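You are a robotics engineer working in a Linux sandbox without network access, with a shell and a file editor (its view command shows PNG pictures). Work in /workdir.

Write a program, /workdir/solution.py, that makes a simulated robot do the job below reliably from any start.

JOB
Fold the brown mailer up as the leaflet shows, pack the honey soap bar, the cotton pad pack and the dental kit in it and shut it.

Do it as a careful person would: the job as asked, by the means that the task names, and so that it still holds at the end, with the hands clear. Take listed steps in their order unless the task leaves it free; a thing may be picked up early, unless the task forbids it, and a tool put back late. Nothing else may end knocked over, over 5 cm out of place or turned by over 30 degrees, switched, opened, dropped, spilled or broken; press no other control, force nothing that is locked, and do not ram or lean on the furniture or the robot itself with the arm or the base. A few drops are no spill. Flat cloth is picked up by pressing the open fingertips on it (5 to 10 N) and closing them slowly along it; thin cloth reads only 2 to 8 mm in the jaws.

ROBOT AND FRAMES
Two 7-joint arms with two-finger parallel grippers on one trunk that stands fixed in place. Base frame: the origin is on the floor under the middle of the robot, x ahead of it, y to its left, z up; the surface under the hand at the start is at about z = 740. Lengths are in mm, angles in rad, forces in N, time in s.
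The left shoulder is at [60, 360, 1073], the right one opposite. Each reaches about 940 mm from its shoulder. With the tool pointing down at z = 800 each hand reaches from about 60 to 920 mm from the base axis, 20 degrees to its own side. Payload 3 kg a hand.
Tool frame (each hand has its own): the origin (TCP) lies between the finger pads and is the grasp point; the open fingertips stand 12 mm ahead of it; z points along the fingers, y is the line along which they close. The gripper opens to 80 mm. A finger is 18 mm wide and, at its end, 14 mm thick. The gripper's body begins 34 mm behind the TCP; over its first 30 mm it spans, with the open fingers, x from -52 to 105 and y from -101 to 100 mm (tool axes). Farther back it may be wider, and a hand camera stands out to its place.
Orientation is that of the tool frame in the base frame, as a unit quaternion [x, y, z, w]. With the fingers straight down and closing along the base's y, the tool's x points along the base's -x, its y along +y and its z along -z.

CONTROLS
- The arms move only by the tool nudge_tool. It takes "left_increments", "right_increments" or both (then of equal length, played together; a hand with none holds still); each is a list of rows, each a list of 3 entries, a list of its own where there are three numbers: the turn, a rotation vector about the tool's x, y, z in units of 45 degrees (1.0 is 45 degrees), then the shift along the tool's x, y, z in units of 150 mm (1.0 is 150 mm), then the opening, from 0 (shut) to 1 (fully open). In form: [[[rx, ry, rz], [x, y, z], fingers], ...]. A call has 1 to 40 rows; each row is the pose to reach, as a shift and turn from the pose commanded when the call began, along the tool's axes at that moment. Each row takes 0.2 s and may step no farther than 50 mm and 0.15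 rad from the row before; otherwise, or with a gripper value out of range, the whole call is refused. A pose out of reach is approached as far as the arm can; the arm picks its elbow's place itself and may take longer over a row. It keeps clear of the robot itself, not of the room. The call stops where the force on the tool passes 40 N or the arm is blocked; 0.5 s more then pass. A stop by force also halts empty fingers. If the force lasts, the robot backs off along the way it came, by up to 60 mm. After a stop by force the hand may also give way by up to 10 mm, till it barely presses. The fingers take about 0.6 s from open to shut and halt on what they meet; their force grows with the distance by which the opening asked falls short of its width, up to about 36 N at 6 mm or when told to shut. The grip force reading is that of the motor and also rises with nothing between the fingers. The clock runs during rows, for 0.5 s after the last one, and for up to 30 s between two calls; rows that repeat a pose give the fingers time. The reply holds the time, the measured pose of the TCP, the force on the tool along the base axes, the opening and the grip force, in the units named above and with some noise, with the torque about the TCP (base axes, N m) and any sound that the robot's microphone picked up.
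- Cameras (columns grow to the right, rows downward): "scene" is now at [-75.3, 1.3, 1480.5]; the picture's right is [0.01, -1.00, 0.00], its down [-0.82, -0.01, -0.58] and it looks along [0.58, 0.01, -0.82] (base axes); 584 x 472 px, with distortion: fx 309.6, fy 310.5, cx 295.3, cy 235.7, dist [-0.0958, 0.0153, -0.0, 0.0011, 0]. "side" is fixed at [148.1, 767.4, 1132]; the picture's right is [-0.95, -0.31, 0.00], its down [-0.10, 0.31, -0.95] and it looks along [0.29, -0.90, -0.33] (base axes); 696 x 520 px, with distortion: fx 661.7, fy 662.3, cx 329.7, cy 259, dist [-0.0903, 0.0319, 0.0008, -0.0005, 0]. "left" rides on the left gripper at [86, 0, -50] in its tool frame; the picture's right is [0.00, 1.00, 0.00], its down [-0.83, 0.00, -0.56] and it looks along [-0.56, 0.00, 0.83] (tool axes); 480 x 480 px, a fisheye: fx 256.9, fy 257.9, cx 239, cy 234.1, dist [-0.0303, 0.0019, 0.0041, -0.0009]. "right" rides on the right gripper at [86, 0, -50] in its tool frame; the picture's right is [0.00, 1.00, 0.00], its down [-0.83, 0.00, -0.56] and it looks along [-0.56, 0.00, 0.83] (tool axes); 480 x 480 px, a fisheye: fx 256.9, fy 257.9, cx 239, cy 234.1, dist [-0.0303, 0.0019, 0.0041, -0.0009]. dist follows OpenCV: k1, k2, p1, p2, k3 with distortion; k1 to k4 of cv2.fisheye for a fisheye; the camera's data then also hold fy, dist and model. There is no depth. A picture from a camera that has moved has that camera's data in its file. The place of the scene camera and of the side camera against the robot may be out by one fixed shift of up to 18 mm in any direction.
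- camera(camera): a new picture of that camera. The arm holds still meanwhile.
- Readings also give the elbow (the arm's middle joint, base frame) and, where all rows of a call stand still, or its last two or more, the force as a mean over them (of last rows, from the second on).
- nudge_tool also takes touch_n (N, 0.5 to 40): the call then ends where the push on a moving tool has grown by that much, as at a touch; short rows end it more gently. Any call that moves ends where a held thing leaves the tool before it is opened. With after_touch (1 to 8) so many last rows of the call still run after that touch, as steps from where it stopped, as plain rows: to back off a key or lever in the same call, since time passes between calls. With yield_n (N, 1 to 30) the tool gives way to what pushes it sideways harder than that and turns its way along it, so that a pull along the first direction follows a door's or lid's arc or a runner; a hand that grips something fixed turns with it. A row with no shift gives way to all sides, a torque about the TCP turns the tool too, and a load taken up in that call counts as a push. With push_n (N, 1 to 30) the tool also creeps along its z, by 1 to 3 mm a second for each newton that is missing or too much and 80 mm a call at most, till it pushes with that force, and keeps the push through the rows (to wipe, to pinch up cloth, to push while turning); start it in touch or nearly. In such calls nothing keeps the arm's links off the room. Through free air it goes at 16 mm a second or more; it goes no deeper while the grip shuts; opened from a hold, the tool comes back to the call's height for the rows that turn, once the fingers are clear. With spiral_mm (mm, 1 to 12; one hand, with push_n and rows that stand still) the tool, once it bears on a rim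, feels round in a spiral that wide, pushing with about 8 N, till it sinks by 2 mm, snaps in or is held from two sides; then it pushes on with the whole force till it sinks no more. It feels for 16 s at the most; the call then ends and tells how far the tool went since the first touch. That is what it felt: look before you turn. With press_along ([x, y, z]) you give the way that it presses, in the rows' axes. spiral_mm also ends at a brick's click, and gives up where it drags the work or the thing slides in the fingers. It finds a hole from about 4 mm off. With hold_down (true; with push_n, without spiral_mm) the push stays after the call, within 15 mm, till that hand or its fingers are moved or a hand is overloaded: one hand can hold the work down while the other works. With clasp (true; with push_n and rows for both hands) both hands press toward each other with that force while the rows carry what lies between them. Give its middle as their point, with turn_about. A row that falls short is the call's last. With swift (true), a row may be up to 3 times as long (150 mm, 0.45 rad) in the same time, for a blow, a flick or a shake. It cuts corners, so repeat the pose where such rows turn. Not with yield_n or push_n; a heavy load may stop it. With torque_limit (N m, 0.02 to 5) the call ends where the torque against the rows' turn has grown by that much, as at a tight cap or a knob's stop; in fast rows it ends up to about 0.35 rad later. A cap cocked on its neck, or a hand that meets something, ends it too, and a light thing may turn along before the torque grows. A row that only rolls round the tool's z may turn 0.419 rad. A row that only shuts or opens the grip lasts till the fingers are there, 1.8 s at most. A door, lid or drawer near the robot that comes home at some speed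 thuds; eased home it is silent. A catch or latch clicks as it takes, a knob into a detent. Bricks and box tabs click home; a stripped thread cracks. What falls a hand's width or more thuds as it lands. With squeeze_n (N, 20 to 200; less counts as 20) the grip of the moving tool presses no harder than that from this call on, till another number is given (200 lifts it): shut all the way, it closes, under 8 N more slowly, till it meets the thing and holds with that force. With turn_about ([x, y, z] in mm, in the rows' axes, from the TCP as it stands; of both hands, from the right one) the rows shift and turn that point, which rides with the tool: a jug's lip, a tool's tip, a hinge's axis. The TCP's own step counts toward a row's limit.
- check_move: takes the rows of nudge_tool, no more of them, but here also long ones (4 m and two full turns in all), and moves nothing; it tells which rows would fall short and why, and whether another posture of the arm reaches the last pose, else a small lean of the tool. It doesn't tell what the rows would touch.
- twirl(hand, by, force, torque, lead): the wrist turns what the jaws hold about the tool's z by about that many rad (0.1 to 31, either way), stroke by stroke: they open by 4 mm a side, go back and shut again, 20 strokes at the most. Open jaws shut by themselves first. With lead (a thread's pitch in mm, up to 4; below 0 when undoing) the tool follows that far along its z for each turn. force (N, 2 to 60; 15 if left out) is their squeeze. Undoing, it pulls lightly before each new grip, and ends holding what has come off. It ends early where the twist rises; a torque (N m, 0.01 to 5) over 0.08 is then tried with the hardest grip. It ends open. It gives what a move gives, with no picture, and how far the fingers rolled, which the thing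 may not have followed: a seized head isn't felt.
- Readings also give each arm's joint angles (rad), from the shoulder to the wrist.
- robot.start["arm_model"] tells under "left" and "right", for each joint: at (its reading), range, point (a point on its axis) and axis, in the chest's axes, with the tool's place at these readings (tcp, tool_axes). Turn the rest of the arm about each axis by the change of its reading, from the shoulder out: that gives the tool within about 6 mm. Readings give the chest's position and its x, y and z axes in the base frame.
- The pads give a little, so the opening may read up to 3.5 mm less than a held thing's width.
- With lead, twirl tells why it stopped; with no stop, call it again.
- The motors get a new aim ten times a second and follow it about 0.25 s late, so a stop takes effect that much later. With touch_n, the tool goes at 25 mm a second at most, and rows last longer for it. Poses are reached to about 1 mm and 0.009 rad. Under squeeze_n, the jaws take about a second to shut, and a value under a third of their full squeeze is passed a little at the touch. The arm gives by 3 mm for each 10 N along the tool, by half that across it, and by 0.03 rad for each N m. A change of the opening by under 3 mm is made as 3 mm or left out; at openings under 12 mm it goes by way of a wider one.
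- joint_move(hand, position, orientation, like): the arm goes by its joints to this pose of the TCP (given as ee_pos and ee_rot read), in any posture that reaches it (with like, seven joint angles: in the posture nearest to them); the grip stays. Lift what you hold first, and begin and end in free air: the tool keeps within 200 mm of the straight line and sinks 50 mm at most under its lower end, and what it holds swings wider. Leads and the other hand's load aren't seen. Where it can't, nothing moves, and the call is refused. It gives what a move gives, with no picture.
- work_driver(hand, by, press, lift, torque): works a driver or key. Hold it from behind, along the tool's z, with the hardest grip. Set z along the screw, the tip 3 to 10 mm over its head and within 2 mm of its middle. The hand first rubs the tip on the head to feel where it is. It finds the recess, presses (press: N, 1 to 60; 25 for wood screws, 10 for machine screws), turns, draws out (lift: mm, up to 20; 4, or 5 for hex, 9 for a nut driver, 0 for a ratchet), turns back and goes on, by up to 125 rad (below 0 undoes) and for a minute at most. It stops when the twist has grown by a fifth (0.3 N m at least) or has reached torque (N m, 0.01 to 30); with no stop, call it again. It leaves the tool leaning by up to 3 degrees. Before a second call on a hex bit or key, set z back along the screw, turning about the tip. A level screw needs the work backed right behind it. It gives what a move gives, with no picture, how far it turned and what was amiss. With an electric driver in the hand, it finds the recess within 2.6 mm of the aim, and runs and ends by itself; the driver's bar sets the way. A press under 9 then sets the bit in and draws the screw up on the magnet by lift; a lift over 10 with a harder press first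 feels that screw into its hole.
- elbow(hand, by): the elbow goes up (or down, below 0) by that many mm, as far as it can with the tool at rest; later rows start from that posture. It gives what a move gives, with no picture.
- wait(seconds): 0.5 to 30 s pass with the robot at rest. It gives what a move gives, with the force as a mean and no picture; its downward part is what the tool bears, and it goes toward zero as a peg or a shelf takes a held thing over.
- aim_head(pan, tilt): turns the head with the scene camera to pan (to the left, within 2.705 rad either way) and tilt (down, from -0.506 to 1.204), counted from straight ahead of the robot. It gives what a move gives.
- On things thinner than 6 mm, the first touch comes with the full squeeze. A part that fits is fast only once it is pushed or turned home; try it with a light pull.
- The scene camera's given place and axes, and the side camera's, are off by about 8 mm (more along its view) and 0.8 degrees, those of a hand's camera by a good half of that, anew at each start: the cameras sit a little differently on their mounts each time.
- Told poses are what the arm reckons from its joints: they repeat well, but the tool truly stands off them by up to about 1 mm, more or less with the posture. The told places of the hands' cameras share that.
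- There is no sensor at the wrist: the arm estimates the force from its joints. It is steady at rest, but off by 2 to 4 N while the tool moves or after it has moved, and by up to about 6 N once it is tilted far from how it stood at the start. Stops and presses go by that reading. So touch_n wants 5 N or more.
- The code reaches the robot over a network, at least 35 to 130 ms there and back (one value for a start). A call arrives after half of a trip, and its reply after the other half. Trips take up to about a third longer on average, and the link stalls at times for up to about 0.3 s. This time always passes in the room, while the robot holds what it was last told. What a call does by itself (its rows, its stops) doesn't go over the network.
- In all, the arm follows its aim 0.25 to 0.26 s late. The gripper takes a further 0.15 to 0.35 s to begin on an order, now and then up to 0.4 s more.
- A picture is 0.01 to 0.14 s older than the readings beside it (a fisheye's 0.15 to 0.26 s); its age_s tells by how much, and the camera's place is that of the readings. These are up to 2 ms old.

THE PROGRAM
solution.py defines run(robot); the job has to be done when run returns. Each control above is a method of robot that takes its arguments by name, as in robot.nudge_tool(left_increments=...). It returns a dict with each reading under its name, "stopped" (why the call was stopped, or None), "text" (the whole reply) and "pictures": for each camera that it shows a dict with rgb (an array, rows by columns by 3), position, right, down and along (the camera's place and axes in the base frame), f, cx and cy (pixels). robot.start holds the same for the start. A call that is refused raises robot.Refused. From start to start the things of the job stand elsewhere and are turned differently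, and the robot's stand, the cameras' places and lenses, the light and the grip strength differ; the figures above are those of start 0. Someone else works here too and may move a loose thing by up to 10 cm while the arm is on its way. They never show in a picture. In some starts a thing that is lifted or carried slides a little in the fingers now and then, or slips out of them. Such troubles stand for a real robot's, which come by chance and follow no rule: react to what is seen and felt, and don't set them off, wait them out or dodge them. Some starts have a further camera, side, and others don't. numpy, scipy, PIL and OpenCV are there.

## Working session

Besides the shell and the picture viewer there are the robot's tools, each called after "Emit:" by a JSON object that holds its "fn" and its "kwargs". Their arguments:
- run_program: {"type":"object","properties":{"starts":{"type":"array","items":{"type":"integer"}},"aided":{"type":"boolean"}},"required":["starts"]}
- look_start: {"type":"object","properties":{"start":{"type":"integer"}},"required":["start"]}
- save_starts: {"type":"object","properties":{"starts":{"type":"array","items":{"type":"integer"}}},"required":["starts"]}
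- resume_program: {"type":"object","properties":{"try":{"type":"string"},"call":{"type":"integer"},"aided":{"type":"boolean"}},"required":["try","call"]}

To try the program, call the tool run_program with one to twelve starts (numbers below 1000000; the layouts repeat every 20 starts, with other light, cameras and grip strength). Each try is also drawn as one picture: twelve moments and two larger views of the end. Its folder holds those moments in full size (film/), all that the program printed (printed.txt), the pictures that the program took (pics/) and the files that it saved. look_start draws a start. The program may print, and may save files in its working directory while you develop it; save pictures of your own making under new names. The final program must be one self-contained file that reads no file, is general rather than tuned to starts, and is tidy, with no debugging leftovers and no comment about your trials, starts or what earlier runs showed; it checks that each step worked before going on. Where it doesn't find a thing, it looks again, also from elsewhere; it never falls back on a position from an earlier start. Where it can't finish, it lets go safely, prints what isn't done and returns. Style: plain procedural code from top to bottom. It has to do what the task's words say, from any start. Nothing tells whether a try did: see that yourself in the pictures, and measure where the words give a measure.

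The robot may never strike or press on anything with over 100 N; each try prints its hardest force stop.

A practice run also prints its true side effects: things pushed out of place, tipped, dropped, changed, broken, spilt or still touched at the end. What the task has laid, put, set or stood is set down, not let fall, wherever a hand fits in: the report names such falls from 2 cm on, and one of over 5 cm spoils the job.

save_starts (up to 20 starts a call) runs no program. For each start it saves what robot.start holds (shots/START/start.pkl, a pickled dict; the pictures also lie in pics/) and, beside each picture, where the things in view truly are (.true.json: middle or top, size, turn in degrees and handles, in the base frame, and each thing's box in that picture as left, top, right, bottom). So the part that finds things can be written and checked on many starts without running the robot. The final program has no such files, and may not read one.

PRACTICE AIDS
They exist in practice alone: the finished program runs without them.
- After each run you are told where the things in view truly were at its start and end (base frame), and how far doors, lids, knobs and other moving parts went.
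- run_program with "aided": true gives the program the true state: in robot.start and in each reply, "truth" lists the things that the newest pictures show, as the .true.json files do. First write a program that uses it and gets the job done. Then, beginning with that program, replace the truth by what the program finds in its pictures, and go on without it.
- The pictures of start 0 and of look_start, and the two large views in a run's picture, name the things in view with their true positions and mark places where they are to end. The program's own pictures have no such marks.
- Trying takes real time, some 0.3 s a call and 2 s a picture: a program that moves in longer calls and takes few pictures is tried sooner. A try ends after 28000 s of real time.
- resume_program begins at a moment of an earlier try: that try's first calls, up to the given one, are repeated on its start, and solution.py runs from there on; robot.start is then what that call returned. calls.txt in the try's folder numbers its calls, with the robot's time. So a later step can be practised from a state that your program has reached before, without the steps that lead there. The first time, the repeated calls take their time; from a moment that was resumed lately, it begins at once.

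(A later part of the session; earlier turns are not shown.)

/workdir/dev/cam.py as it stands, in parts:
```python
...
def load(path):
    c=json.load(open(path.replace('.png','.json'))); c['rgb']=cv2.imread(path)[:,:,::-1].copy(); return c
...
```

```bash
cd /workdir && ls dev runs && cat dev/lib0.py dev/prim.py
```

```text
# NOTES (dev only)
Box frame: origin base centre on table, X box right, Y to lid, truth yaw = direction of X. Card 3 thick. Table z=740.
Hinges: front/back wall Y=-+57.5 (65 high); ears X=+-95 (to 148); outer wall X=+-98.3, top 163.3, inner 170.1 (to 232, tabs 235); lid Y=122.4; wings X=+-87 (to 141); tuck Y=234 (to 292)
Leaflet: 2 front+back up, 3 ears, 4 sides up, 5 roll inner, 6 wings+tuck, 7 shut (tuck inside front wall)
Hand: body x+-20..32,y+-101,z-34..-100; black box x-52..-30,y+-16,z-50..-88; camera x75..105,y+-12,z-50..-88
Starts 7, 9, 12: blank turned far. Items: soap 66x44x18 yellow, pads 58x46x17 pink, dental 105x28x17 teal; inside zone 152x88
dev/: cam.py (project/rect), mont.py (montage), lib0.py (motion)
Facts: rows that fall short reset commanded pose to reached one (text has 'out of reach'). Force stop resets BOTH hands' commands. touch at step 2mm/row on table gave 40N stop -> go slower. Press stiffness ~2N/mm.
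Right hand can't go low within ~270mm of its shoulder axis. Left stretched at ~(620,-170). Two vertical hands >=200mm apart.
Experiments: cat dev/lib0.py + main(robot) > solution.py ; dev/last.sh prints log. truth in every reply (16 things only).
Run 007: friction lift of flat edge WORKS (closed vertical finger side face, tip z~1, preload>=2mm; lateral stiffness 2.3N/mm) but holder must press the BASE panel itself (else weakest crease bends). push_n+hold_down holds well. touch step .7mm/row, touch_n 5 OK.
Ideas: gripping a raised panel & turning about its hinge needs no holder (table reacts). Side wall roll: pinch double wall to click. Tuck flap must be >=106deg to enter. Dental kit along X needs lid bent back (test range).
dev:
cam.py
exp010.py
geom_truth.py
kin.py
last.sh
lib0.py
mont.py
prim.py

runs:
002_start0
003_start0
004_start18
005_start10
006_start10
007_start10
008_start10
009_start9
010_start9
011_start9
012_start9
import numpy as np, cv2, time, pickle
from scipy.spatial.transform import Rotation as Rot
np.set_printoptions(precision=1, suppress=True, linewidth=200)
HANDS=('left','right')
S={}
def init(robot):
    S['robot']=robot; S['last']=robot.start; S['cmd']={}; S['grip']={}
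    for h in HANDS:
        S['cmd'][h]=measured(h); S['grip'][h]=robot.start[h+'_gripper_width']
def measured(h):
    r=S['last']; return np.array(r[h+'_ee_pos'],float), Rot.from_quat(r[h+'_ee_rot']).as_matrix()
def unit(v):
    v=np.asarray(v,float); return v/np.linalg.norm(v)
def frame(z,x):
    z=unit(z); x=np.asarray(x,float); x=unit(x-z*(x@z)); return np.column_stack([x,np.cross(z,x),z])
def rz(a): return Rot.from_rotvec([0,0,np.radians(a)]).as_matrix()
def rx(a): return Rot.from_rotvec([np.radians(a),0,0]).as_matrix()
def ry(a): return Rot.from_rotvec([0,np.radians(a),0]).as_matrix()
DOWN=frame([0,0,-1],[-1,0,0])
def go(step=45,turn=0.14,**kw):
    """left=[(p,R,grip),...], right=[...] equal length"""
    ways={h:kw.pop(h) for h in HANDS if h in kw}
    ways={h:(w if isinstance(w,list) else [w]) for h,w in ways.items()}
    n=max(len(w) for w in ways.values())
    cur={h:(*S['cmd'][h],S['grip'][h]) for h in ways}
    rows={h:[] for h in ways}
    for i in range(n):
        nxt={}
        for h,w in ways.items():
            t=tuple(w[min(i,len(w)-1)])+(None,None)
            nxt[h]=tuple(cur[h][k] if t[k] is None else t[k] for k in range(3))
        rv={h:Rot.from_matrix(cur[h][1].T@nxt[h][1]).as_rotvec() for h in ways}
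        m=max(1,*[int(np.ceil(max(np.linalg.norm(nxt[h][0]-cur[h][0])/step,np.linalg.norm(rv[h])/turn)-1e-6)) for h in ways])
        for h in ways:
            for k in range(1,m+1):
                s=k/m
                rows[h].append((cur[h][0]+(np.asarray(nxt[h][0],float)-cur[h][0])*s,cur[h][1]@Rot.from_rotvec(rv[h]*s).as_matrix(),cur[h][2]+(nxt[h][2]-cur[h][2])*s))
            cur[h]=rows[h][-1]
    N=len(next(iter(rows.values())))
    for a in range(0,N,40):
        args={}
        for h in ways:
            p0,R0=S['cmd'][h]
            args[h+'_increments']=[[list(map(float,Rot.from_matrix(R0.T@R).as_rotvec()/(np.pi/4))),list(map(float,R0.T@(p-p0)/150)),float(np.clip(g/80,0,1))] for p,R,g in rows[h][a:a+40]]
        r=S['last']=S['robot'].nudge_tool(**args,**kw)
        for h in ways:
            p,R,g=rows[h][min(a+40,N)-1]
            S['grip'][h]=g
            short=np.linalg.norm(measured(h)[0]-p)>12 or Rot.from_matrix(measured(h)[1].T@R).magnitude()>0.08
            if short and not r['stopped']: print('SHORT',h,measured(h)[0]-p,Rot.from_matrix(measured(h)[1].T@R).magnitude(),r[h+'_joint angles'])
            S['cmd'][h]=measured(h) if (short or r['stopped'] or 'push_n' in kw or 'yield_n' in kw) else (p,R)
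        for l in r['text'].split('\n'):
            if not l.startswith(('clock','left_','right_','chest','head','left joints','right joints','stops so')) and l[30:90] not in S.setdefault('seen',set()):
                print('NOTE',l); S['seen'].add(l[30:90] if 'as much as' in l else 'x')
        if r['stopped']: break
    return r
def show(tag=''):
    r=S['last']
    print(tag,'t=%.1f'%r['clock'],*[f"| {h[0]} {np.array(r[h+'_ee_pos'])} err {measured(h)[0]-S['cmd'][h][0]} {np.degrees(Rot.from_matrix(measured(h)[1].T@S['cmd'][h][1]).magnitude()):.1f}d F {np.array(r[h+'_wrist_force'])} w {r[h+'_gripper_width']} g {r[h+'_grip_force']}" for h in HANDS])
TR={}
SHORT={'front wall':'F','back wall':'B','lid':'L','tuck flap':'T','left front ear':'lfe','right front ear':'rfe','left back ear':'lbe','right back ear':'rbe','left outer wall':'lo','left wall top':'lt','left inner wall':'li','right outer wall':'ro','right wall top':'rt','right inner wall':'ri','left lid wing':'lw','right lid wing':'rw'}
def truth(r=None):
    r=r or S['last']; T={t['name']:t for t in r.get('truth',[])}; TR.update(T)
    s=' '.join(f"{v}={T['brown mailer '+k]['now']:.0f}" for k,v in SHORT.items() if 'brown mailer '+k in T)
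    m=T.get('brown mailer')
    return s+(f" M{[int(v) for v in m['centre']]} y{m['yaw']:.0f} t{m['tilt']}" if m else '')
def pic(c):
    r=S['robot'].camera(camera=c); print('  pic',c,truth(r)); return r['pictures'][c]
def setbox(x,y,yaw):
    S['O']=np.array([x,y,740.]); S['B']=rz(yaw)
def P(p,R,g=None,tip=(0,0,12)):
    Rw=S['B']@R; return (S['O']+S['B']@np.asarray(p,float)-Rw@np.asarray(tip,float),Rw,g)
def inbox(h,tip=(0,0,12)):
    p,R=measured(h); return S['B'].T@(p+R@np.asarray(tip,float)-S['O'])
def sh(tag='',hs=HANDS):
    r=S['last']
    print(tag,*[f"|{h[0]} {inbox(h)} e{S['B'].T@(measured(h)[0]-S['cmd'][h][0])} {np.degrees(Rot.from_matrix(measured(h)[1].T@S['cmd'][h][1]).magnitude()):.1f}d F{S['B'].T@np.array(r[h+'_wrist_force'])} w{r[h+'_gripper_width']:.0f}" for h in hs],truth())
def rel(h,d,g=None):
    p,R=S['cmd'][h]; return (p+S['B']@np.asarray(d,float),R,g)
def run(robot):
    import sys, traceback
    init(robot); out=sys.stdout; sys.stdout=open('log.txt','w')
    try: main(robot)
    except Exception: print(traceback.format_exc()[-900:])
    sys.stdout.close(); sys.stdout=out
SIDE=(-9,0,12)
def hingeframe(hp,u):
    return np.array([hp[0],hp[1],1.5]),np.array([u[0],u[1],0.])
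Z=np.array([0,0,1.])
def leaning(u,lean):
    return Rot.from_rotvec(np.cross(Z,u)*np.radians(lean)).as_matrix()@frame([0,0,-1],u)
def press(h,n=24):
    return go(**{h:[rel(h,[0,0,0])]*8},push_n=n,hold_down=True,press_along=list(S['cmd'][h][1].T@[0,0,-1.]))
def pry(h,hp,u,r0,top,pre,nst=1):
    H,u=hingeframe(hp,u); R=leaning(u,0)
    go(**{h:P(H+u*(r0+8)+Z*3,R,0,tip=SIDE)},step=10)
    go(**{h:rel(h,[0,0,-9])},touch_n=5,step=0.7); z0=inbox(h)[2]
    go(**{h:[P(H+u*(r0+8)+Z*(z0+1),R,tip=SIDE),P(H+u*(r0+6)+Z*(z0-1.1),R,tip=SIDE)]})
    go(**{h:rel(h,-u*14)},touch_n=6,step=0.8); r=(inbox(h,SIDE)-H)@u; sh(f'edge z0={z0:.1f} r={r:.1f}',[h])
    def at(a,rr):
        c,s=np.cos(np.radians(a)),np.sin(np.radians(a))
        return P(H+rr*(u*c+Z*s)+(z0-1.1)*(Z*c-u*s),R,tip=SIDE)
    for k in range(nst):
        go(**{h:[at(a,r-pre) for a in np.linspace(top*k/nst,top*(k+1)/nst,max(2,int(top/nst/3)+1))]},step=4)
        r=np.linalg.norm(np.cross(inbox(h,SIDE)-H,np.cross(u,Z))); sh(f'pry r={r:.1f}',[h])
def face(hp,u,r,a,off=0,h=10,lean=25):
    H,u=hingeframe(hp,u); c,s=np.cos(np.radians(a)),np.sin(np.radians(a)); R=leaning(u,lean)
    e=u*c+Z*s; n=u*s-Z*c; K=H+r*e+1.5*n
    return P(K+h*(R[:,2] if a<90-lean else -e)+off*R[:,0],R,tip=SIDE)
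def ang(n): return TR['brown mailer '+n]['now']
def wait(s): S['last']=S['robot'].wait(seconds=s)
def truebox():
    m=TR['brown mailer']; setbox(*m['centre'][:2],m['yaw'])
```

```bash
cd /workdir && cat dev/exp010.py; echo ------; cat solution.py | tail -60; echo -----; cat dev/last.sh; dev/last.sh | tail -60
```

```text
import numpy as np, cv2, time, pickle
from scipy.spatial.transform import Rotation as Rot
np.set_printoptions(precision=1, suppress=True, linewidth=200)
HANDS=('left','right')
S={}
def init(robot):
    S['robot']=robot; S['last']=robot.start; S['cmd']={}; S['grip']={}
    for h in HANDS:
        S['cmd'][h]=measured(h); S['grip'][h]=robot.start[h+'_gripper_width']
def measured(h):
    r=S['last']; return np.array(r[h+'_ee_pos'],float), Rot.from_quat(r[h+'_ee_rot']).as_matrix()
def unit(v):
    v=np.asarray(v,float); return v/np.linalg.norm(v)
def frame(z,x):
    z=unit(z); x=np.asarray(x,float); x=unit(x-z*(x@z)); return np.column_stack([x,np.cross(z,x),z])
def rz(a): return Rot.from_rotvec([0,0,np.radians(a)]).as_matrix()
def rx(a): return Rot.from_rotvec([np.radians(a),0,0]).as_matrix()
def ry(a): return Rot.from_rotvec([0,np.radians(a),0]).as_matrix()
DOWN=frame([0,0,-1],[-1,0,0])
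def go(step=45,turn=0.14,**kw):
    """left=[(p,R,grip),...], right=[...] equal length"""
    ways={h:kw.pop(h) for h in HANDS if h in kw}
    ways={h:(w if isinstance(w,list) else [w]) for h,w in ways.items()}
    n=max(len(w) for w in ways.values())
    cur={h:(*S['cmd'][h],S['grip'][h]) for h in ways}
    rows={h:[] for h in ways}
    for i in range(n):
        nxt={}
        for h,w in ways.items():
            t=tuple(w[min(i,len(w)-1)])+(None,None)
            nxt[h]=tuple(cur[h][k] if t[k] is None else t[k] for k in range(3))
        rv={h:Rot.from_matrix(cur[h][1].T@nxt[h][1]).as_rotvec() for h in ways}
        m=max(1,*[int(np.ceil(max(np.linalg.norm(nxt[h][0]-cur[h][0])/step,np.linalg.norm(rv[h])/turn)-1e-6)) for h in ways])
        for h in ways:
            for k in range(1,m+1):
                s=k/m
                rows[h].append((cur[h][0]+(np.asarray(nxt[h][0],float)-cur[h][0])*s,cur[h][1]@Rot.from_rotvec(rv[h]*s).as_matrix(),cur[h][2]+(nxt[h][2]-cur[h][2])*s))
            cur[h]=rows[h][-1]
    N=len(next(iter(rows.values())))
    for a in range(0,N,40):
        args={}
        for h in ways:
            p0,R0=S['cmd'][h]
            args[h+'_increments']=[[list(map(float,Rot.from_matrix(R0.T@R).as_rotvec()/(np.pi/4))),list(map(float,R0.T@(p-p0)/150)),float(np.clip(g/80,0,1))] for p,R,g in rows[h][a:a+40]]
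        r=S['last']=S['robot'].nudge_tool(**args,**kw)
        for h in ways:
            p,R,g=rows[h][min(a+40,N)-1]
            S['grip'][h]=g
            short=np.linalg.norm(measured(h)[0]-p)>12 or Rot.from_matrix(measured(h)[1].T@R).magnitude()>0.08
            if short and not r['stopped']: print('SHORT',h,measured(h)[0]-p,Rot.from_matrix(measured(h)[1].T@R).magnitude(),r[h+'_joint angles'])
            S['cmd'][h]=measured(h) if (short or r['stopped'] or 'push_n' in kw or 'yield_n' in kw) else (p,R)
        for l in r['text'].split('\n'):
            if not l.startswith(('clock','left_','right_','chest','head','left joints','right joints','stops so')) and l[30:90] not in S.setdefault('seen',set()):
                print('NOTE',l); S['seen'].add(l[30:90] if 'as much as' in l else 'x')
        if r['stopped']: break
    return r
def show(tag=''):
    r=S['last']
    print(tag,'t=%.1f'%r['clock'],*[f"| {h[0]} {np.array(r[h+'_ee_pos'])} err {measured(h)[0]-S['cmd'][h][0]} {np.degrees(Rot.from_matrix(measured(h)[1].T@S['cmd'][h][1]).magnitude()):.1f}d F {np.array(r[h+'_wrist_force'])} w {r[h+'_gripper_width']} g {r[h+'_grip_force']}" for h in HANDS])
TR={}
SHORT={'front wall':'F','back wall':'B','lid':'L','tuck flap':'T','left front ear':'lfe','right front ear':'rfe','left back ear':'lbe','right back ear':'rbe','left outer wall':'lo','left wall top':'lt','left inner wall':'li','right outer wall':'ro','right wall top':'rt','right inner wall':'ri','left lid wing':'lw','right lid wing':'rw'}
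def truth(r=None):
    r=r or S['last']; T={t['name']:t for t in r.get('truth',[])}; TR.update(T)
    s=' '.join(f"{v}={T['brown mailer '+k]['now']:.0f}" for k,v in SHORT.items() if 'brown mailer '+k in T)
    m=T.get('brown mailer')
    return s+(f" M{[int(v) for v in m['centre']]} y{m['yaw']:.0f} t{m['tilt']}" if m else '')
def pic(c):
    r=S['robot'].camera(camera=c); print('  pic',c,truth(r)); return r['pictures'][c]
def setbox(x,y,yaw):
    S['O']=np.array([x,y,740.]); S['B']=rz(yaw)
def P(p,R,g=None,tip=(0,0,12)):
    Rw=S['B']@R; return (S['O']+S['B']@np.asarray(p,float)-Rw@np.asarray(tip,float),Rw,g)
def inbox(h,tip=(0,0,12)):
    p,R=measured(h); return S['B'].T@(p+R@np.asarray(tip,float)-S['O'])
def sh(tag='',hs=HANDS):
    r=S['last']
    print(tag,*[f"|{h[0]} {inbox(h)} e{S['B'].T@(measured(h)[0]-S['cmd'][h][0])} {np.degrees(Rot.from_matrix(measured(h)[1].T@S['cmd'][h][1]).magnitude()):.1f}d F{S['B'].T@np.array(r[h+'_wrist_force'])} w{r[h+'_gripper_width']:.0f}" for h in hs],truth())
def rel(h,d,g=None):
    p,R=S['cmd'][h]; return (p+S['B']@np.asarray(d,float),R,g)
def run(robot):
    import sys, traceback
    init(robot); out=sys.stdout; sys.stdout=open('log.txt','w')
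    try: main(robot)
    except Exception: print(traceback.format_exc()[-900:])
    sys.stdout.close(); sys.stdout=out
def main(robot):
    setbox(530,-153,-162)
    RF=frame([0,0,-1],[0,-1,0]); RH=rx(-28)@frame([0,0,-1],[0,1,0])
    go(right=[P([0,30,150],RH,60),P([0,30,12],RH,60)],left=[P([0,-145,150],RF,0),P([0,-140,5],RF,0)])
    go(right=[rel('right',[0,0,0])]*8,push_n=24,hold_down=True,press_along=list(S['cmd']['right'][1].T@[0,0,-1.])); sh('press')
    pic('left')
    C=(-9,0,12)
    def at(a,pre):
        r=65-pre; t=-0.8; c,s=np.cos(np.radians(a)),np.sin(np.radians(a))
        return P([0,-57.5-r*c+t*s,1.5+r*s+t*c],RF,tip=C)
    def face(a,off=0,h=10,lean=25):
        c,s=np.cos(np.radians(a)),np.sin(np.radians(a)); R=rx(lean)@RF
        e=np.array([0,-c,s]); n=np.array([0,-s,-c]); K=np.array([0,-56,1.5])+65*e+1.5*n
        K=K+h*(R[:,2] if a<90-lean else -e)+off*R[:,0]
        return P(K,R,tip=C)
    L=['left']
    go(left=[at(0,-5)],step=5)
    go(left=[at(0,4)]+[at(a,4) for a in range(0,51,3)],step=3); sh('a50',L)
    go(left=rel('left',[0,-35,0])); sh('rel',L)
    for top in (70,90,110,130,145):
        a0=int(TR['brown mailer front wall']['now'])
        go(left=[face(a0,10)]+[face(a) for a in range(a0,top+1,5)]+[face(top)]*3); sh(f'a{top}',L)
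        for b in (10,20,30,40,50,60):
            go(left=[face(top-b)]*3); print('   back',b,S['B'].T@np.array(S['last']['left_wrist_force']),TR['brown mailer front wall']['now'],truth())
        go(left=face(top-60,15))
        S['last']=robot.wait(seconds=5); sh('wait',L)
    S['last']=robot.wait(seconds=30); sh('wait'); pic('side'); pic('right')
------
def rel(h,d,g=None):
    p,R=S['cmd'][h]; return (p+S['B']@np.asarray(d,float),R,g)
def run(robot):
    import sys, traceback
    init(robot); out=sys.stdout; sys.stdout=open('log.txt','w')
    try: main(robot)
    except Exception: print(traceback.format_exc()[-900:])
    sys.stdout.close(); sys.stdout=out
SIDE=(-9,0,12)
def hingeframe(hp,u):
    return np.array([hp[0],hp[1],1.5]),np.array([u[0],u[1],0.])
Z=np.array([0,0,1.])
def leaning(u,lean):
    return Rot.from_rotvec(np.cross(Z,u)*np.radians(lean)).as_matrix()@frame([0,0,-1],u)
def press(h,n=24):
    return go(**{h:[rel(h,[0,0,0])]*8},push_n=n,hold_down=True,press_along=list(S['cmd'][h][1].T@[0,0,-1.]))
def pry(h,hp,u,r0,top,pre,nst=1):
    H,u=hingeframe(hp,u); R=leaning(u,0)
    go(**{h:P(H+u*(r0+8)+Z*3,R,0,tip=SIDE)},step=10)
    go(**{h:rel(h,[0,0,-9])},touch_n=5,step=0.7); z0=inbox(h)[2]
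    go(**{h:[P(H+u*(r0+8)+Z*(z0+1),R,tip=SIDE),P(H+u*(r0+6)+Z*(z0-1.1),R,tip=SIDE)]})
    go(**{h:rel(h,-u*14)},touch_n=6,step=0.8); r=(inbox(h,SIDE)-H)@u; sh(f'edge z0={z0:.1f} r={r:.1f}',[h])
    def at(a,rr):
        c,s=np.cos(np.radians(a)),np.sin(np.radians(a))
        return P(H+rr*(u*c+Z*s)+(z0-1.1)*(Z*c-u*s),R,tip=SIDE)
    for k in range(nst):
        go(**{h:[at(a,r-pre) for a in np.linspace(top*k/nst,top*(k+1)/nst,max(2,int(top/nst/3)+1))]},step=4)
        r=np.linalg.norm(np.cross(inbox(h,SIDE)-H,np.cross(u,Z))); sh(f'pry r={r:.1f}',[h])
def face(hp,u,r,a,off=0,h=10,lean=25):
    H,u=hingeframe(hp,u); c,s=np.cos(np.radians(a)),np.sin(np.radians(a)); R=leaning(u,lean)
    e=u*c+Z*s; n=u*s-Z*c; K=H+r*e+1.5*n
    return P(K+h*(R[:,2] if a<90-lean else -e)+off*R[:,0],R,tip=SIDE)
def ang(n): return TR['brown mailer '+n]['now']
def wait(s): S['last']=S['robot'].wait(seconds=s)
def truebox():
    m=TR['brown mailer']; setbox(*m['centre'][:2],m['yaw'])
def main(robot):
    setbox(530,-153,-162); F=np.array([0,-1.,0]); L=['left']; R=['right']
    go(right=[P([0,28,150],leaning(-F,28),70),P([0,28,12],leaning(-F,28),70)],left=[P([30,-145,150],leaning(F,0),0),P([30,-140,15],leaning(F,0),0)])
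    press('right'); pic('left')
    pry('left',(30,-57.5),F,65,50,4)
    go(left=rel('left',[0,-35,0])); sh('rel',L)
    f=lambda *a,**k: face((30,-57.5),F,65,*a,**k)
    go(left=[f(17,10)]+[f(a) for a in range(17,133,5)]); sh('over',L); wait(15)
    go(left=[f(a) for a in range(130,60,-10)]+[f(65,15),P([0,-130,150],leaning(F,25))]); sh('rest',L)
    go(right=[P([0,40,60],leaning(-F,28)),P([0,310,60],leaning(-F,0),0),P([0,310,15],leaning(-F,0),0)]); truebox()
    pic('scene')
    go(left=[P([0,-70,120],leaning(F,25),70),P([0,-15,45],leaning(F,25),70),P([0,-15,12],leaning(F,25),70)]); sh('in',L)
    press('left'); sh('pressed',L)
    pry('right',(0,57.5),-F,234.5,48,3,6)
    go(right=rel('right',[0,90,0]),step=15); sh('rel',R); pic('scene')
    b=lambda *a,**k: face((0,57.5),-F,*a,**k)
    a0=ang('back wall')+ang('lid')*.7
    go(right=[b(232,a0-2,15,15)]+[b(232,a,0,15) for a in range(int(a0),71,5)]); sh('b70',R)
    go(right=[b(232-k*15,70+k*2.5,0,15,25+k*4) for k in range(9)]); sh('b90',R); pic('scene')
    for a in (100,110,120,130):
        go(right=[b(112-(a-90),a,0,15,57)],step=10); sh(f'b{a}',R)
    pic('side'); wait(15)
    go(right=[b(90,a,0,15,57) for a in range(130,60,-10)]+[b(90,65,40,15,57)]); sh('rest',R)
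    go(left=[P([0,-15,45],leaning(F,25),70),P([0,-100,170],leaning(F,25),70)]); sh('out',L); pic('scene'); pic('left')
-----
#!/bin/bash
d=$(ls -d /workdir/runs/*/ | sort | tail -${1:-1} | head -1); echo $d; grep -v '^\.\.\.\.' $(find $d -name log.txt) | sed -E 's/ [a-zA-Z]+=-?0\b//g; s/ +/ /g; s/\[ /[/g'
/workdir/runs/012_start9/
 pic left M[530, -153, 741] y-162 t0
NOTE stopped in row 10 (left hand): the force on the tool changed by as much as was asked; the commanded pose now lies on the row's line, as far along as the tool got
edge z0=0.4 r=64.8 |l [29.3 -131.3 0.9] e[0. 0. 0.] 0.0d F[-0.4 -1.3 -0.2] w0 M[531, -154, 741] y-162 t0
pry r=60.1 |l [30. -105.3 47.4] e[-0.1 0.8 -0.2] 0.5d F[-0.7 -1.8 0.3] w0 F=1 M[531, -155, 741] y-162 t0
rel |l [30.2 -141.2 47.6] e[0.1 -0.1 -0. ] 0.5d F[0.3 -1.4 -0.1] w0 F=1 M[531, -155, 741] y-162 t0
NOTE stopped in row 6 (left hand): the force on the tool passed its limit at 40 N (the readings are from after the stop); the commanded pose is now the measured one
over |l [30.9 -133.1 4.1] e[0. 0. 0.] 0.0d F[0.3 -1.7 1.5] w1 F=1 M[531, -155, 741] y-162 t0
rest |l [-1. -130. 148.9] e[-1.1 -0. -1.1] 0.3d F[0.8 -2. -1.1] w0 F=1 M[531, -154, 741] y-162 t0
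 pic scene F=1 M[531, -154, 741] y-162 t0
in |l [0.1 -14.3 12. ] e[0. 0.7 0. ] 0.4d F[-0.6 -2.4 0.8] w69 F=1 M[531, -154, 741] y-162 t0
pressed |l [-0.3 -14.1 6.6] e[0. 0. 0.] 0.0d F[2.5 -10.9 23.6] w70 F=1 M[532, -155, 741] y-162 t0
NOTE stopped in row 10 (right hand): the force on the tool changed by as much as was asked; the commanded pose now lies on the row's line, as far along as the tool got
edge z0=0.3 r=236.5 |r [-0.3 303. 0.5] e[0. 0. 0.] 0.0d F[-1.2 4. -1.5] w0 F=1 M[532, -155, 741] y-162 t0
pry r=233.5 |r [0.2 297.7 33.7] e[0.2 -0.1 0.5] 0.5d F[-1.4 1.2 -0.2] w0 F=1 M[532, -155, 741] y-162 t0
pry r=230.5 |r [0.3 288.3 63.9] e[0.3 0.1 -0.4] 0.5d F[-2.5 0.9 -1.4] w0 F=1 M[532, -155, 741] y-162 t0
pry r=227.0 |r [0.7 274.1 93.3] e[0.8 -0.4 0. ] 0.5d F[-0.7 2.7 0.2] w0 F=1 M[532, -155, 741] y-162 t0
pry r=224.3 |r [0.9 257. 119.7] e[0.9 0.2 0.2] 0.5d F[-2.8 2.3 0.3] w0 F=1 M[532, -155, 741] y-162 t0
pry r=221.2 |r [0.9 236.6 142.9] e[1. 0.2 -0.2] 0.5d F[-1.8 2.2 0.3] w0 F=1 M[532, -155, 741] y-162 t0
pry r=218.4 |r [1.2 213.2 163.3] e[1.3 0.1 0.2] 0.5d F[-2.1 2. -0.7] w0 F=1 M[532, -155, 741] y-162 t0
rel |r [-0.2 303.3 163.5] e[-0.2 0.3 0.4] 0.4d F[-3.1 1.3 1.3] w0 F=1 M[532, -155, 741] y-162 t0
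 pic scene F=1 M[532, -155, 741] y-162 t0
NOTE stopped in row 6 (right hand): the force on the tool passed its limit at 40 N (the readings are from after the stop); the commanded pose is now the measured one
b70 |r [-0.8 303.6 3.2] e[0. 0. 0.] 0.0d F[0.7 0.3 5.1] w0 F=1 M[532, -155, 741] y-162 t0
b90 |r [-0.2 64. 90.6] e[-0.2 0.1 -0.4] 0.3d F[-0.9 1.1 -0.2] w0 F=1 M[532, -156, 741] y-162 t0
 pic scene F=1 M[532, -156, 741] y-162 t0
b100 |r [0.2 49.2 79.6] e[0.1 0.4 -0.3] 0.3d F[0.1 3.2 -0.8] w0 F=1 M[532, -156, 742] y-162 t0
b110 |r [-0. 37.2 66.5] e[-0.1 -0.3 -0.3] 0.3d F[-2.5 2.2 0.1] w0 F=1 M[532, -156, 741] y-162 t0
b120 |r [0.2 30.3 52.8] e[0.2 0.1 0. ] 0.3d F[0. 2. 1.6] w0 F=1 M[532, -156, 741] y-162 t0
b130 |r [-1.2 27.8 43.6] e[-1.1 0.6 5.5] 2.6d F[3.8 -2.7 16.5] w0 F=1 M[532, -156, 742] y-162 t0
 pic side F=1 M[532, -156, 742] y-162 t0
NOTE stopped in row 9 (right hand): the force on the tool passed its limit at 46 N (the readings are from after the stop); the commanded pose is now the measured one
rest |r [-3.6 110.9 42.2] e[0. 0. 0.] 0.0d F[-2. -0.6 1.6] w0 F=1 M[541, -168, 742] y-162 t0
out |l [-0.6 -99.5 169.8] e[-0.6 0.4 -0.2] 0.3d F[0.3 -1.7 -1.6] w69 F=1 M[541, -168, 742] y-162 t0
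 pic scene F=1 M[541, -168, 742] y-162 t0
 pic left F=1 M[541, -168, 742] y-162 t0
```

View /workdir/start0/pics/000_scene.png

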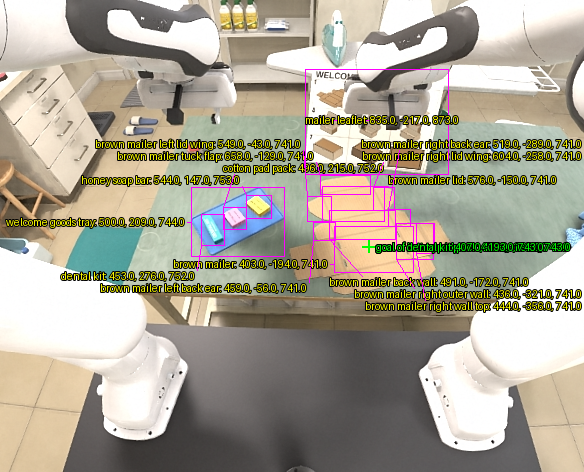

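View /workdir/start0/pics/000_right.png

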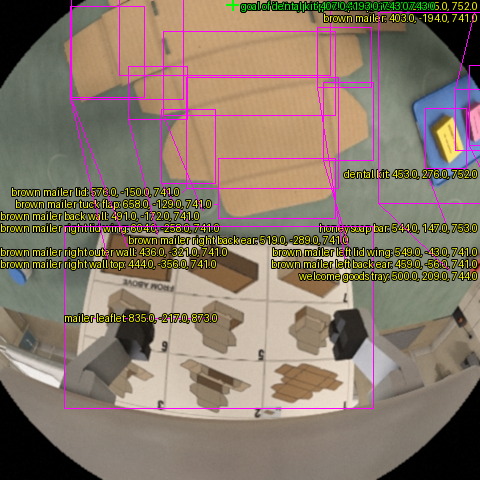

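```bash
cd /workdir && ls; ls runs/012_start9 runs/012_start9/pics runs/012_start9/film; cat shots/9/pics/000_scene.true.json | python3 -c "
import json,sys
d=json.load(sys.stdin)
for t in (d if isinstance(d,list) else d.get('things',d)): print(t)
"; cat dev/cam.py dev/kin.py
```

```text
dev
pics
runs
shots
solution.py
start0
runs/012_start9:
calls.txt
film
film.png
log.txt
pics
printed.txt
solution.py

runs/012_start9/film:
00_0s.png
01_6s.png
02_20s.png
03_36s.png
04_42s.png
05_48s.png
06_59s.png
07_66s.png
08_77s.png
09_77s.png
10_100s.png
11_101s.png

runs/012_start9/pics:
000_left.json
000_left.png
000_right.json
000_right.png
000_scene.json
000_scene.png
000_side.json
000_side.png
004_left.json
004_left.png
019_scene.json
019_scene.png
037_scene.json
037_scene.png
041_scene.json
041_scene.png
046_side.json
046_side.png
051_scene.json
051_scene.png
052_left.json
052_left.png
{'name': 'brown mailer', 'centre': [530.0, -153.0, 741.0], 'size': [196.0, 115.0, 3.0], 'yaw': -162.0, 'tilt': 0, 'foot_top_z': [740.0, 743.0], 'box': [317, 203, 370, 252]}
{'name': 'honey soap bar', 'centre': [510.0, 265.0, 753.0], 'size': [66.0, 44.0, 18.0], 'yaw': 152.0, 'tilt': 0, 'foot_top_z': [744.0, 762.0], 'box': [210, 215, 232, 236]}
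{'name': 'brown mailer inside', 'top': [531.0, -157.0, 743.0], 'size': [152.0, 88.0], 'yaw': -162.0}
{'name': 'cotton pad pack', 'centre': [459.0, 199.0, 752.0], 'size': [58.0, 46.0, 17.0], 'yaw': 145.0, 'tilt': 0, 'foot_top_z': [744.0, 761.0], 'box': [227, 227, 249, 248]}
{'name': 'dental kit', 'centre': [414.0, 141.0, 752.0], 'size': [105.0, 28.0, 17.0], 'yaw': 140.0, 'tilt': 0, 'foot_top_z': [744.0, 761.0], 'box': [238, 236, 268, 264]}
{'name': 'brown mailer back wall', 'centre': [558.0, -239.0, 741.0], 'moves': 'turns', 'axis': [-0.95, -0.31, 0.0], 'pivot': [548.0, -208.0, 741.0], 'now': -0.0, 'shut_open': [90.0, 0.0], 'box': [347, 199, 386, 243]}
{'name': 'brown mailer right outer wall', 'centre': [405.0, -194.0, 741.0], 'moves': 'turns', 'axis': [-0.31, 0.95, 0.0], 'pivot': [436.0, -184.0, 741.0], 'now': -0.0, 'shut_open': [90.0, 0.0], 'box': [336, 244, 378, 269]}
{'name': 'brown mailer right back ear', 'centre': [443.0, -275.0, 741.0], 'handles': [[423.0, -277.0, 741.0]], 'moves': 'turns', 'axis': [-0.31, 0.95, 0.0], 'pivot': [468.0, -269.0, 741.0], 'now': 0.0, 'shut_open': [90.0, 0.0], 'box': [370, 239, 389, 256]}
{'name': 'brown mailer right wall top', 'centre': [371.0, -205.0, 741.0], 'moves': 'turns', 'axis': [-0.31, 0.95, 0.0], 'pivot': [374.0, -204.0, 741.0], 'now': 0.0, 'shut_open': [90.0, 0.0], 'box': [346, 261, 378, 270]}
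{'name': 'brown mailer front wall', 'centre': [502.0, -68.0, 741.0], 'moves': 'turns', 'axis': [0.95, 0.31, 0.0], 'pivot': [512.0, -98.0, 741.0], 'now': 0.0, 'shut_open': [90.0, 0.0], 'box': [300, 210, 337, 257]}
{'name': 'brown mailer right front ear', 'centre': [388.0, -106.0, 741.0], 'handles': [[370.0, -116.0, 741.0]], 'moves': 'turns', 'axis': [-0.31, 0.95, 0.0], 'pivot': [411.0, -96.0, 741.0], 'now': -0.0, 'shut_open': [90.0, 0.0], 'box': [318, 251, 341, 268]}
{'name': 'brown mailer right inner wall', 'centre': [338.0, -216.0, 741.0], 'handles': [[315.0, -223.0, 741.0]], 'moves': 'turns', 'axis': [-0.31, 0.95, 0.0], 'pivot': [368.0, -206.0, 741.0], 'now': 0.0, 'shut_open': [90.0, 0.0], 'box': [346, 261, 387, 288]}
{'name': 'brown mailer right lid wing', 'centre': [480.0, -357.0, 741.0], 'handles': [[460.0, -376.0, 741.0]], 'moves': 'turns', 'axis': [-0.31, 0.95, 0.0], 'pivot': [502.0, -348.0, 741.0], 'now': 0.0, 'shut_open': [90.0, 0.0], 'box': [386, 230, 415, 247]}
{'name': 'brown mailer lid', 'centre': [585.0, -323.0, 741.0], 'moves': 'turns', 'axis': [-0.95, -0.31, 0.0], 'pivot': [568.0, -269.0, 741.0], 'now': -0.0, 'shut_open': [90.0, 0.0], 'box': [364, 196, 413, 237]}
{'name': 'welcome goods tray', 'centre': [464.0, 206.0, 744.0], 'size': [160.0, 250.0, 8.0], 'yaw': 142.0, 'tilt': 0, 'foot_top_z': [740.0, 748.0], 'box': [196, 207, 279, 274]}
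{'name': 'brown mailer left back ear', 'centre': [672.0, -200.0, 741.0], 'handles': [[690.0, -190.0, 741.0]], 'moves': 'turns', 'axis': [0.31, -0.95, 0.0], 'pivot': [648.0, -210.0, 741.0], 'now': 0.0, 'shut_open': [90.0, 0.0], 'box': [342, 191, 361, 203]}
import numpy as np, cv2, json
def load(path):
    c=json.load(open(path.replace('.png','.json'))); c['rgb']=cv2.imread(path)[:,:,::-1].copy(); return c
def project(c,P):
    P=np.asarray(P,float); d=P-np.array(c['position']); x=d@np.array(c['right']); y=d@np.array(c['down']); z=d@np.array(c['along'])
    k=c.get('dist',[0]*5)
    if c.get('model')=='fisheye':
        r=np.hypot(x,y)+1e-9; t=np.arctan2(r,z); td=t*(1+k[0]*t**2+k[1]*t**4+k[2]*t**6+k[3]*t**8); u=x/r*td; v=y/r*td
    else:
        a=x/z;b=y/z;r2=a*a+b*b; g=1+k[0]*r2+k[1]*r2*r2+k[4]*r2**3
        u=a*g+2*k[2]*a*b+k[3]*(r2+2*a*a); v=b*g+k[2]*(r2+2*b*b)+2*k[3]*a*b
    return np.stack([c['cx']+c['f']*u,c['cy']+c.get('fy',c['f'])*v],-1)
def rect(c,o,ex,ey,xr,yr,s):
    X,Y=np.meshgrid(np.arange(xr[0],xr[1],1/s),np.arange(yr[1],yr[0],-1/s))
    uv=project(c,np.array(o)+X[...,None]*np.array(ex)+Y[...,None]*np.array(ey)).astype(np.float32)
    return cv2.remap(c['rgb'],uv[...,0],uv[...,1],cv2.INTER_CUBIC)
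def grid(im,xr,yr,s,st=20):
    o=im.copy()
    for x in range(int(np.ceil(xr[0]/st))*st,xr[1],st):
        cv2.line(o,(int((x-xr[0])*s),0),(int((x-xr[0])*s),o.shape[0]),(0,0,255),1)
    for y in range(int(np.ceil(yr[0]/st))*st,yr[1],st):
        cv2.line(o,(0,int((yr[1]-y)*s)),(o.shape[1],int((yr[1]-y)*s)),(0,0,255),1)
    im=cv2.addWeighted(im,.8,o,.2,0)
    for x in range(int(np.ceil(xr[0]/st))*st,xr[1],st): cv2.putText(im,str(x),(int((x-xr[0])*s),12),0,.35,(255,255,0),1)
    for y in range(int(np.ceil(yr[0]/st))*st,yr[1],st): cv2.putText(im,str(y),(0,int((yr[1]-y)*s)),0,.35,(255,255,0),1)
    return im
def save(p,im): cv2.imwrite(p,np.ascontiguousarray(im[:,:,::-1]))
import numpy as np, pickle
from scipy.spatial.transform import Rotation as Rot
M=pickle.load(open('/workdir/shots/0/start.pkl','rb'))['arm_model']
def rot(a,t):
    K=np.array([[0,-a[2],a[1]],[a[2],0,-a[0]],[-a[1],a[0],0]]); return np.eye(3)+np.sin(t)*K+(1-np.cos(t))*K@K
class Arm:
    def __init__(s,h):
        m=M[h]; s.h=h; s.at=np.array(m['at']); s.lo,s.hi=np.array(m['range']).T
        s.pt=np.array(m['point'])+[0,0,1073]; s.ax=np.array(m['axis']); s.ax/=np.linalg.norm(s.ax,axis=1)[:,None]
        s.tcp=np.array(m['tcp'])+[0,0,1073]; s.R=np.array(m['tool_axes']).T
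    def fk(s,q):
        R=np.eye(3); t=np.zeros(3); P=[];A=[];T=[]
        for i in range(7):
            p=R@s.pt[i]+t; a=R@s.ax[i]; P.append(p);A.append(a)
            Q=rot(a,q[i]-s.at[i]); R=Q@R; t=Q@(t-p)+p; T.append((R,t))
        return R@s.tcp+t,R@s.R,np.array(P),np.array(A)
    def ik(s,p,R,q,it=40,pull=0.15):
        q=q.copy(); mid=(s.lo+s.hi)/2; half=(s.hi-s.lo)/2
        for k in range(it):
            x,Rx,P,A=s.fk(q); e=np.r_[(p-x)/300,Rot.from_matrix(R@Rx.T).as_rotvec()]
            J=np.vstack([np.cross(A,x-P).T/300,A.T]); Ji=J.T@np.linalg.inv(J@J.T+1e-4*np.eye(6))
            u=(q-mid)/half; g=-u**7*3-np.array([0,0,.3*q[2],0,0,0,0])
            dq=Ji@e+(np.eye(7)-Ji@J)@g*pull*(k<it-4)
            q=np.clip(q+dq*min(1,0.3/(abs(dq).max()+1e-9)),s.lo,s.hi)
        x,Rx,_,_=s.fk(q)
        return q,np.linalg.norm(p-x)+300*Rot.from_matrix(R@Rx.T).magnitude()
    def margin(s,q): return np.minimum(q-s.lo,s.hi-q)
    def solve(s,p,R):
        best=None
        for q7 in (-2.8,-0.8,1.2):
            q=s.at.copy(); q[6]=q7
            q,e=s.ik(p,R,q)
            sc=s.margin(q).min()-e
            if best is None or sc>best[0]: best=(sc,q,e)
        return best[1:]
ARM={h:Arm(h) for h in ('left','right')}
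```

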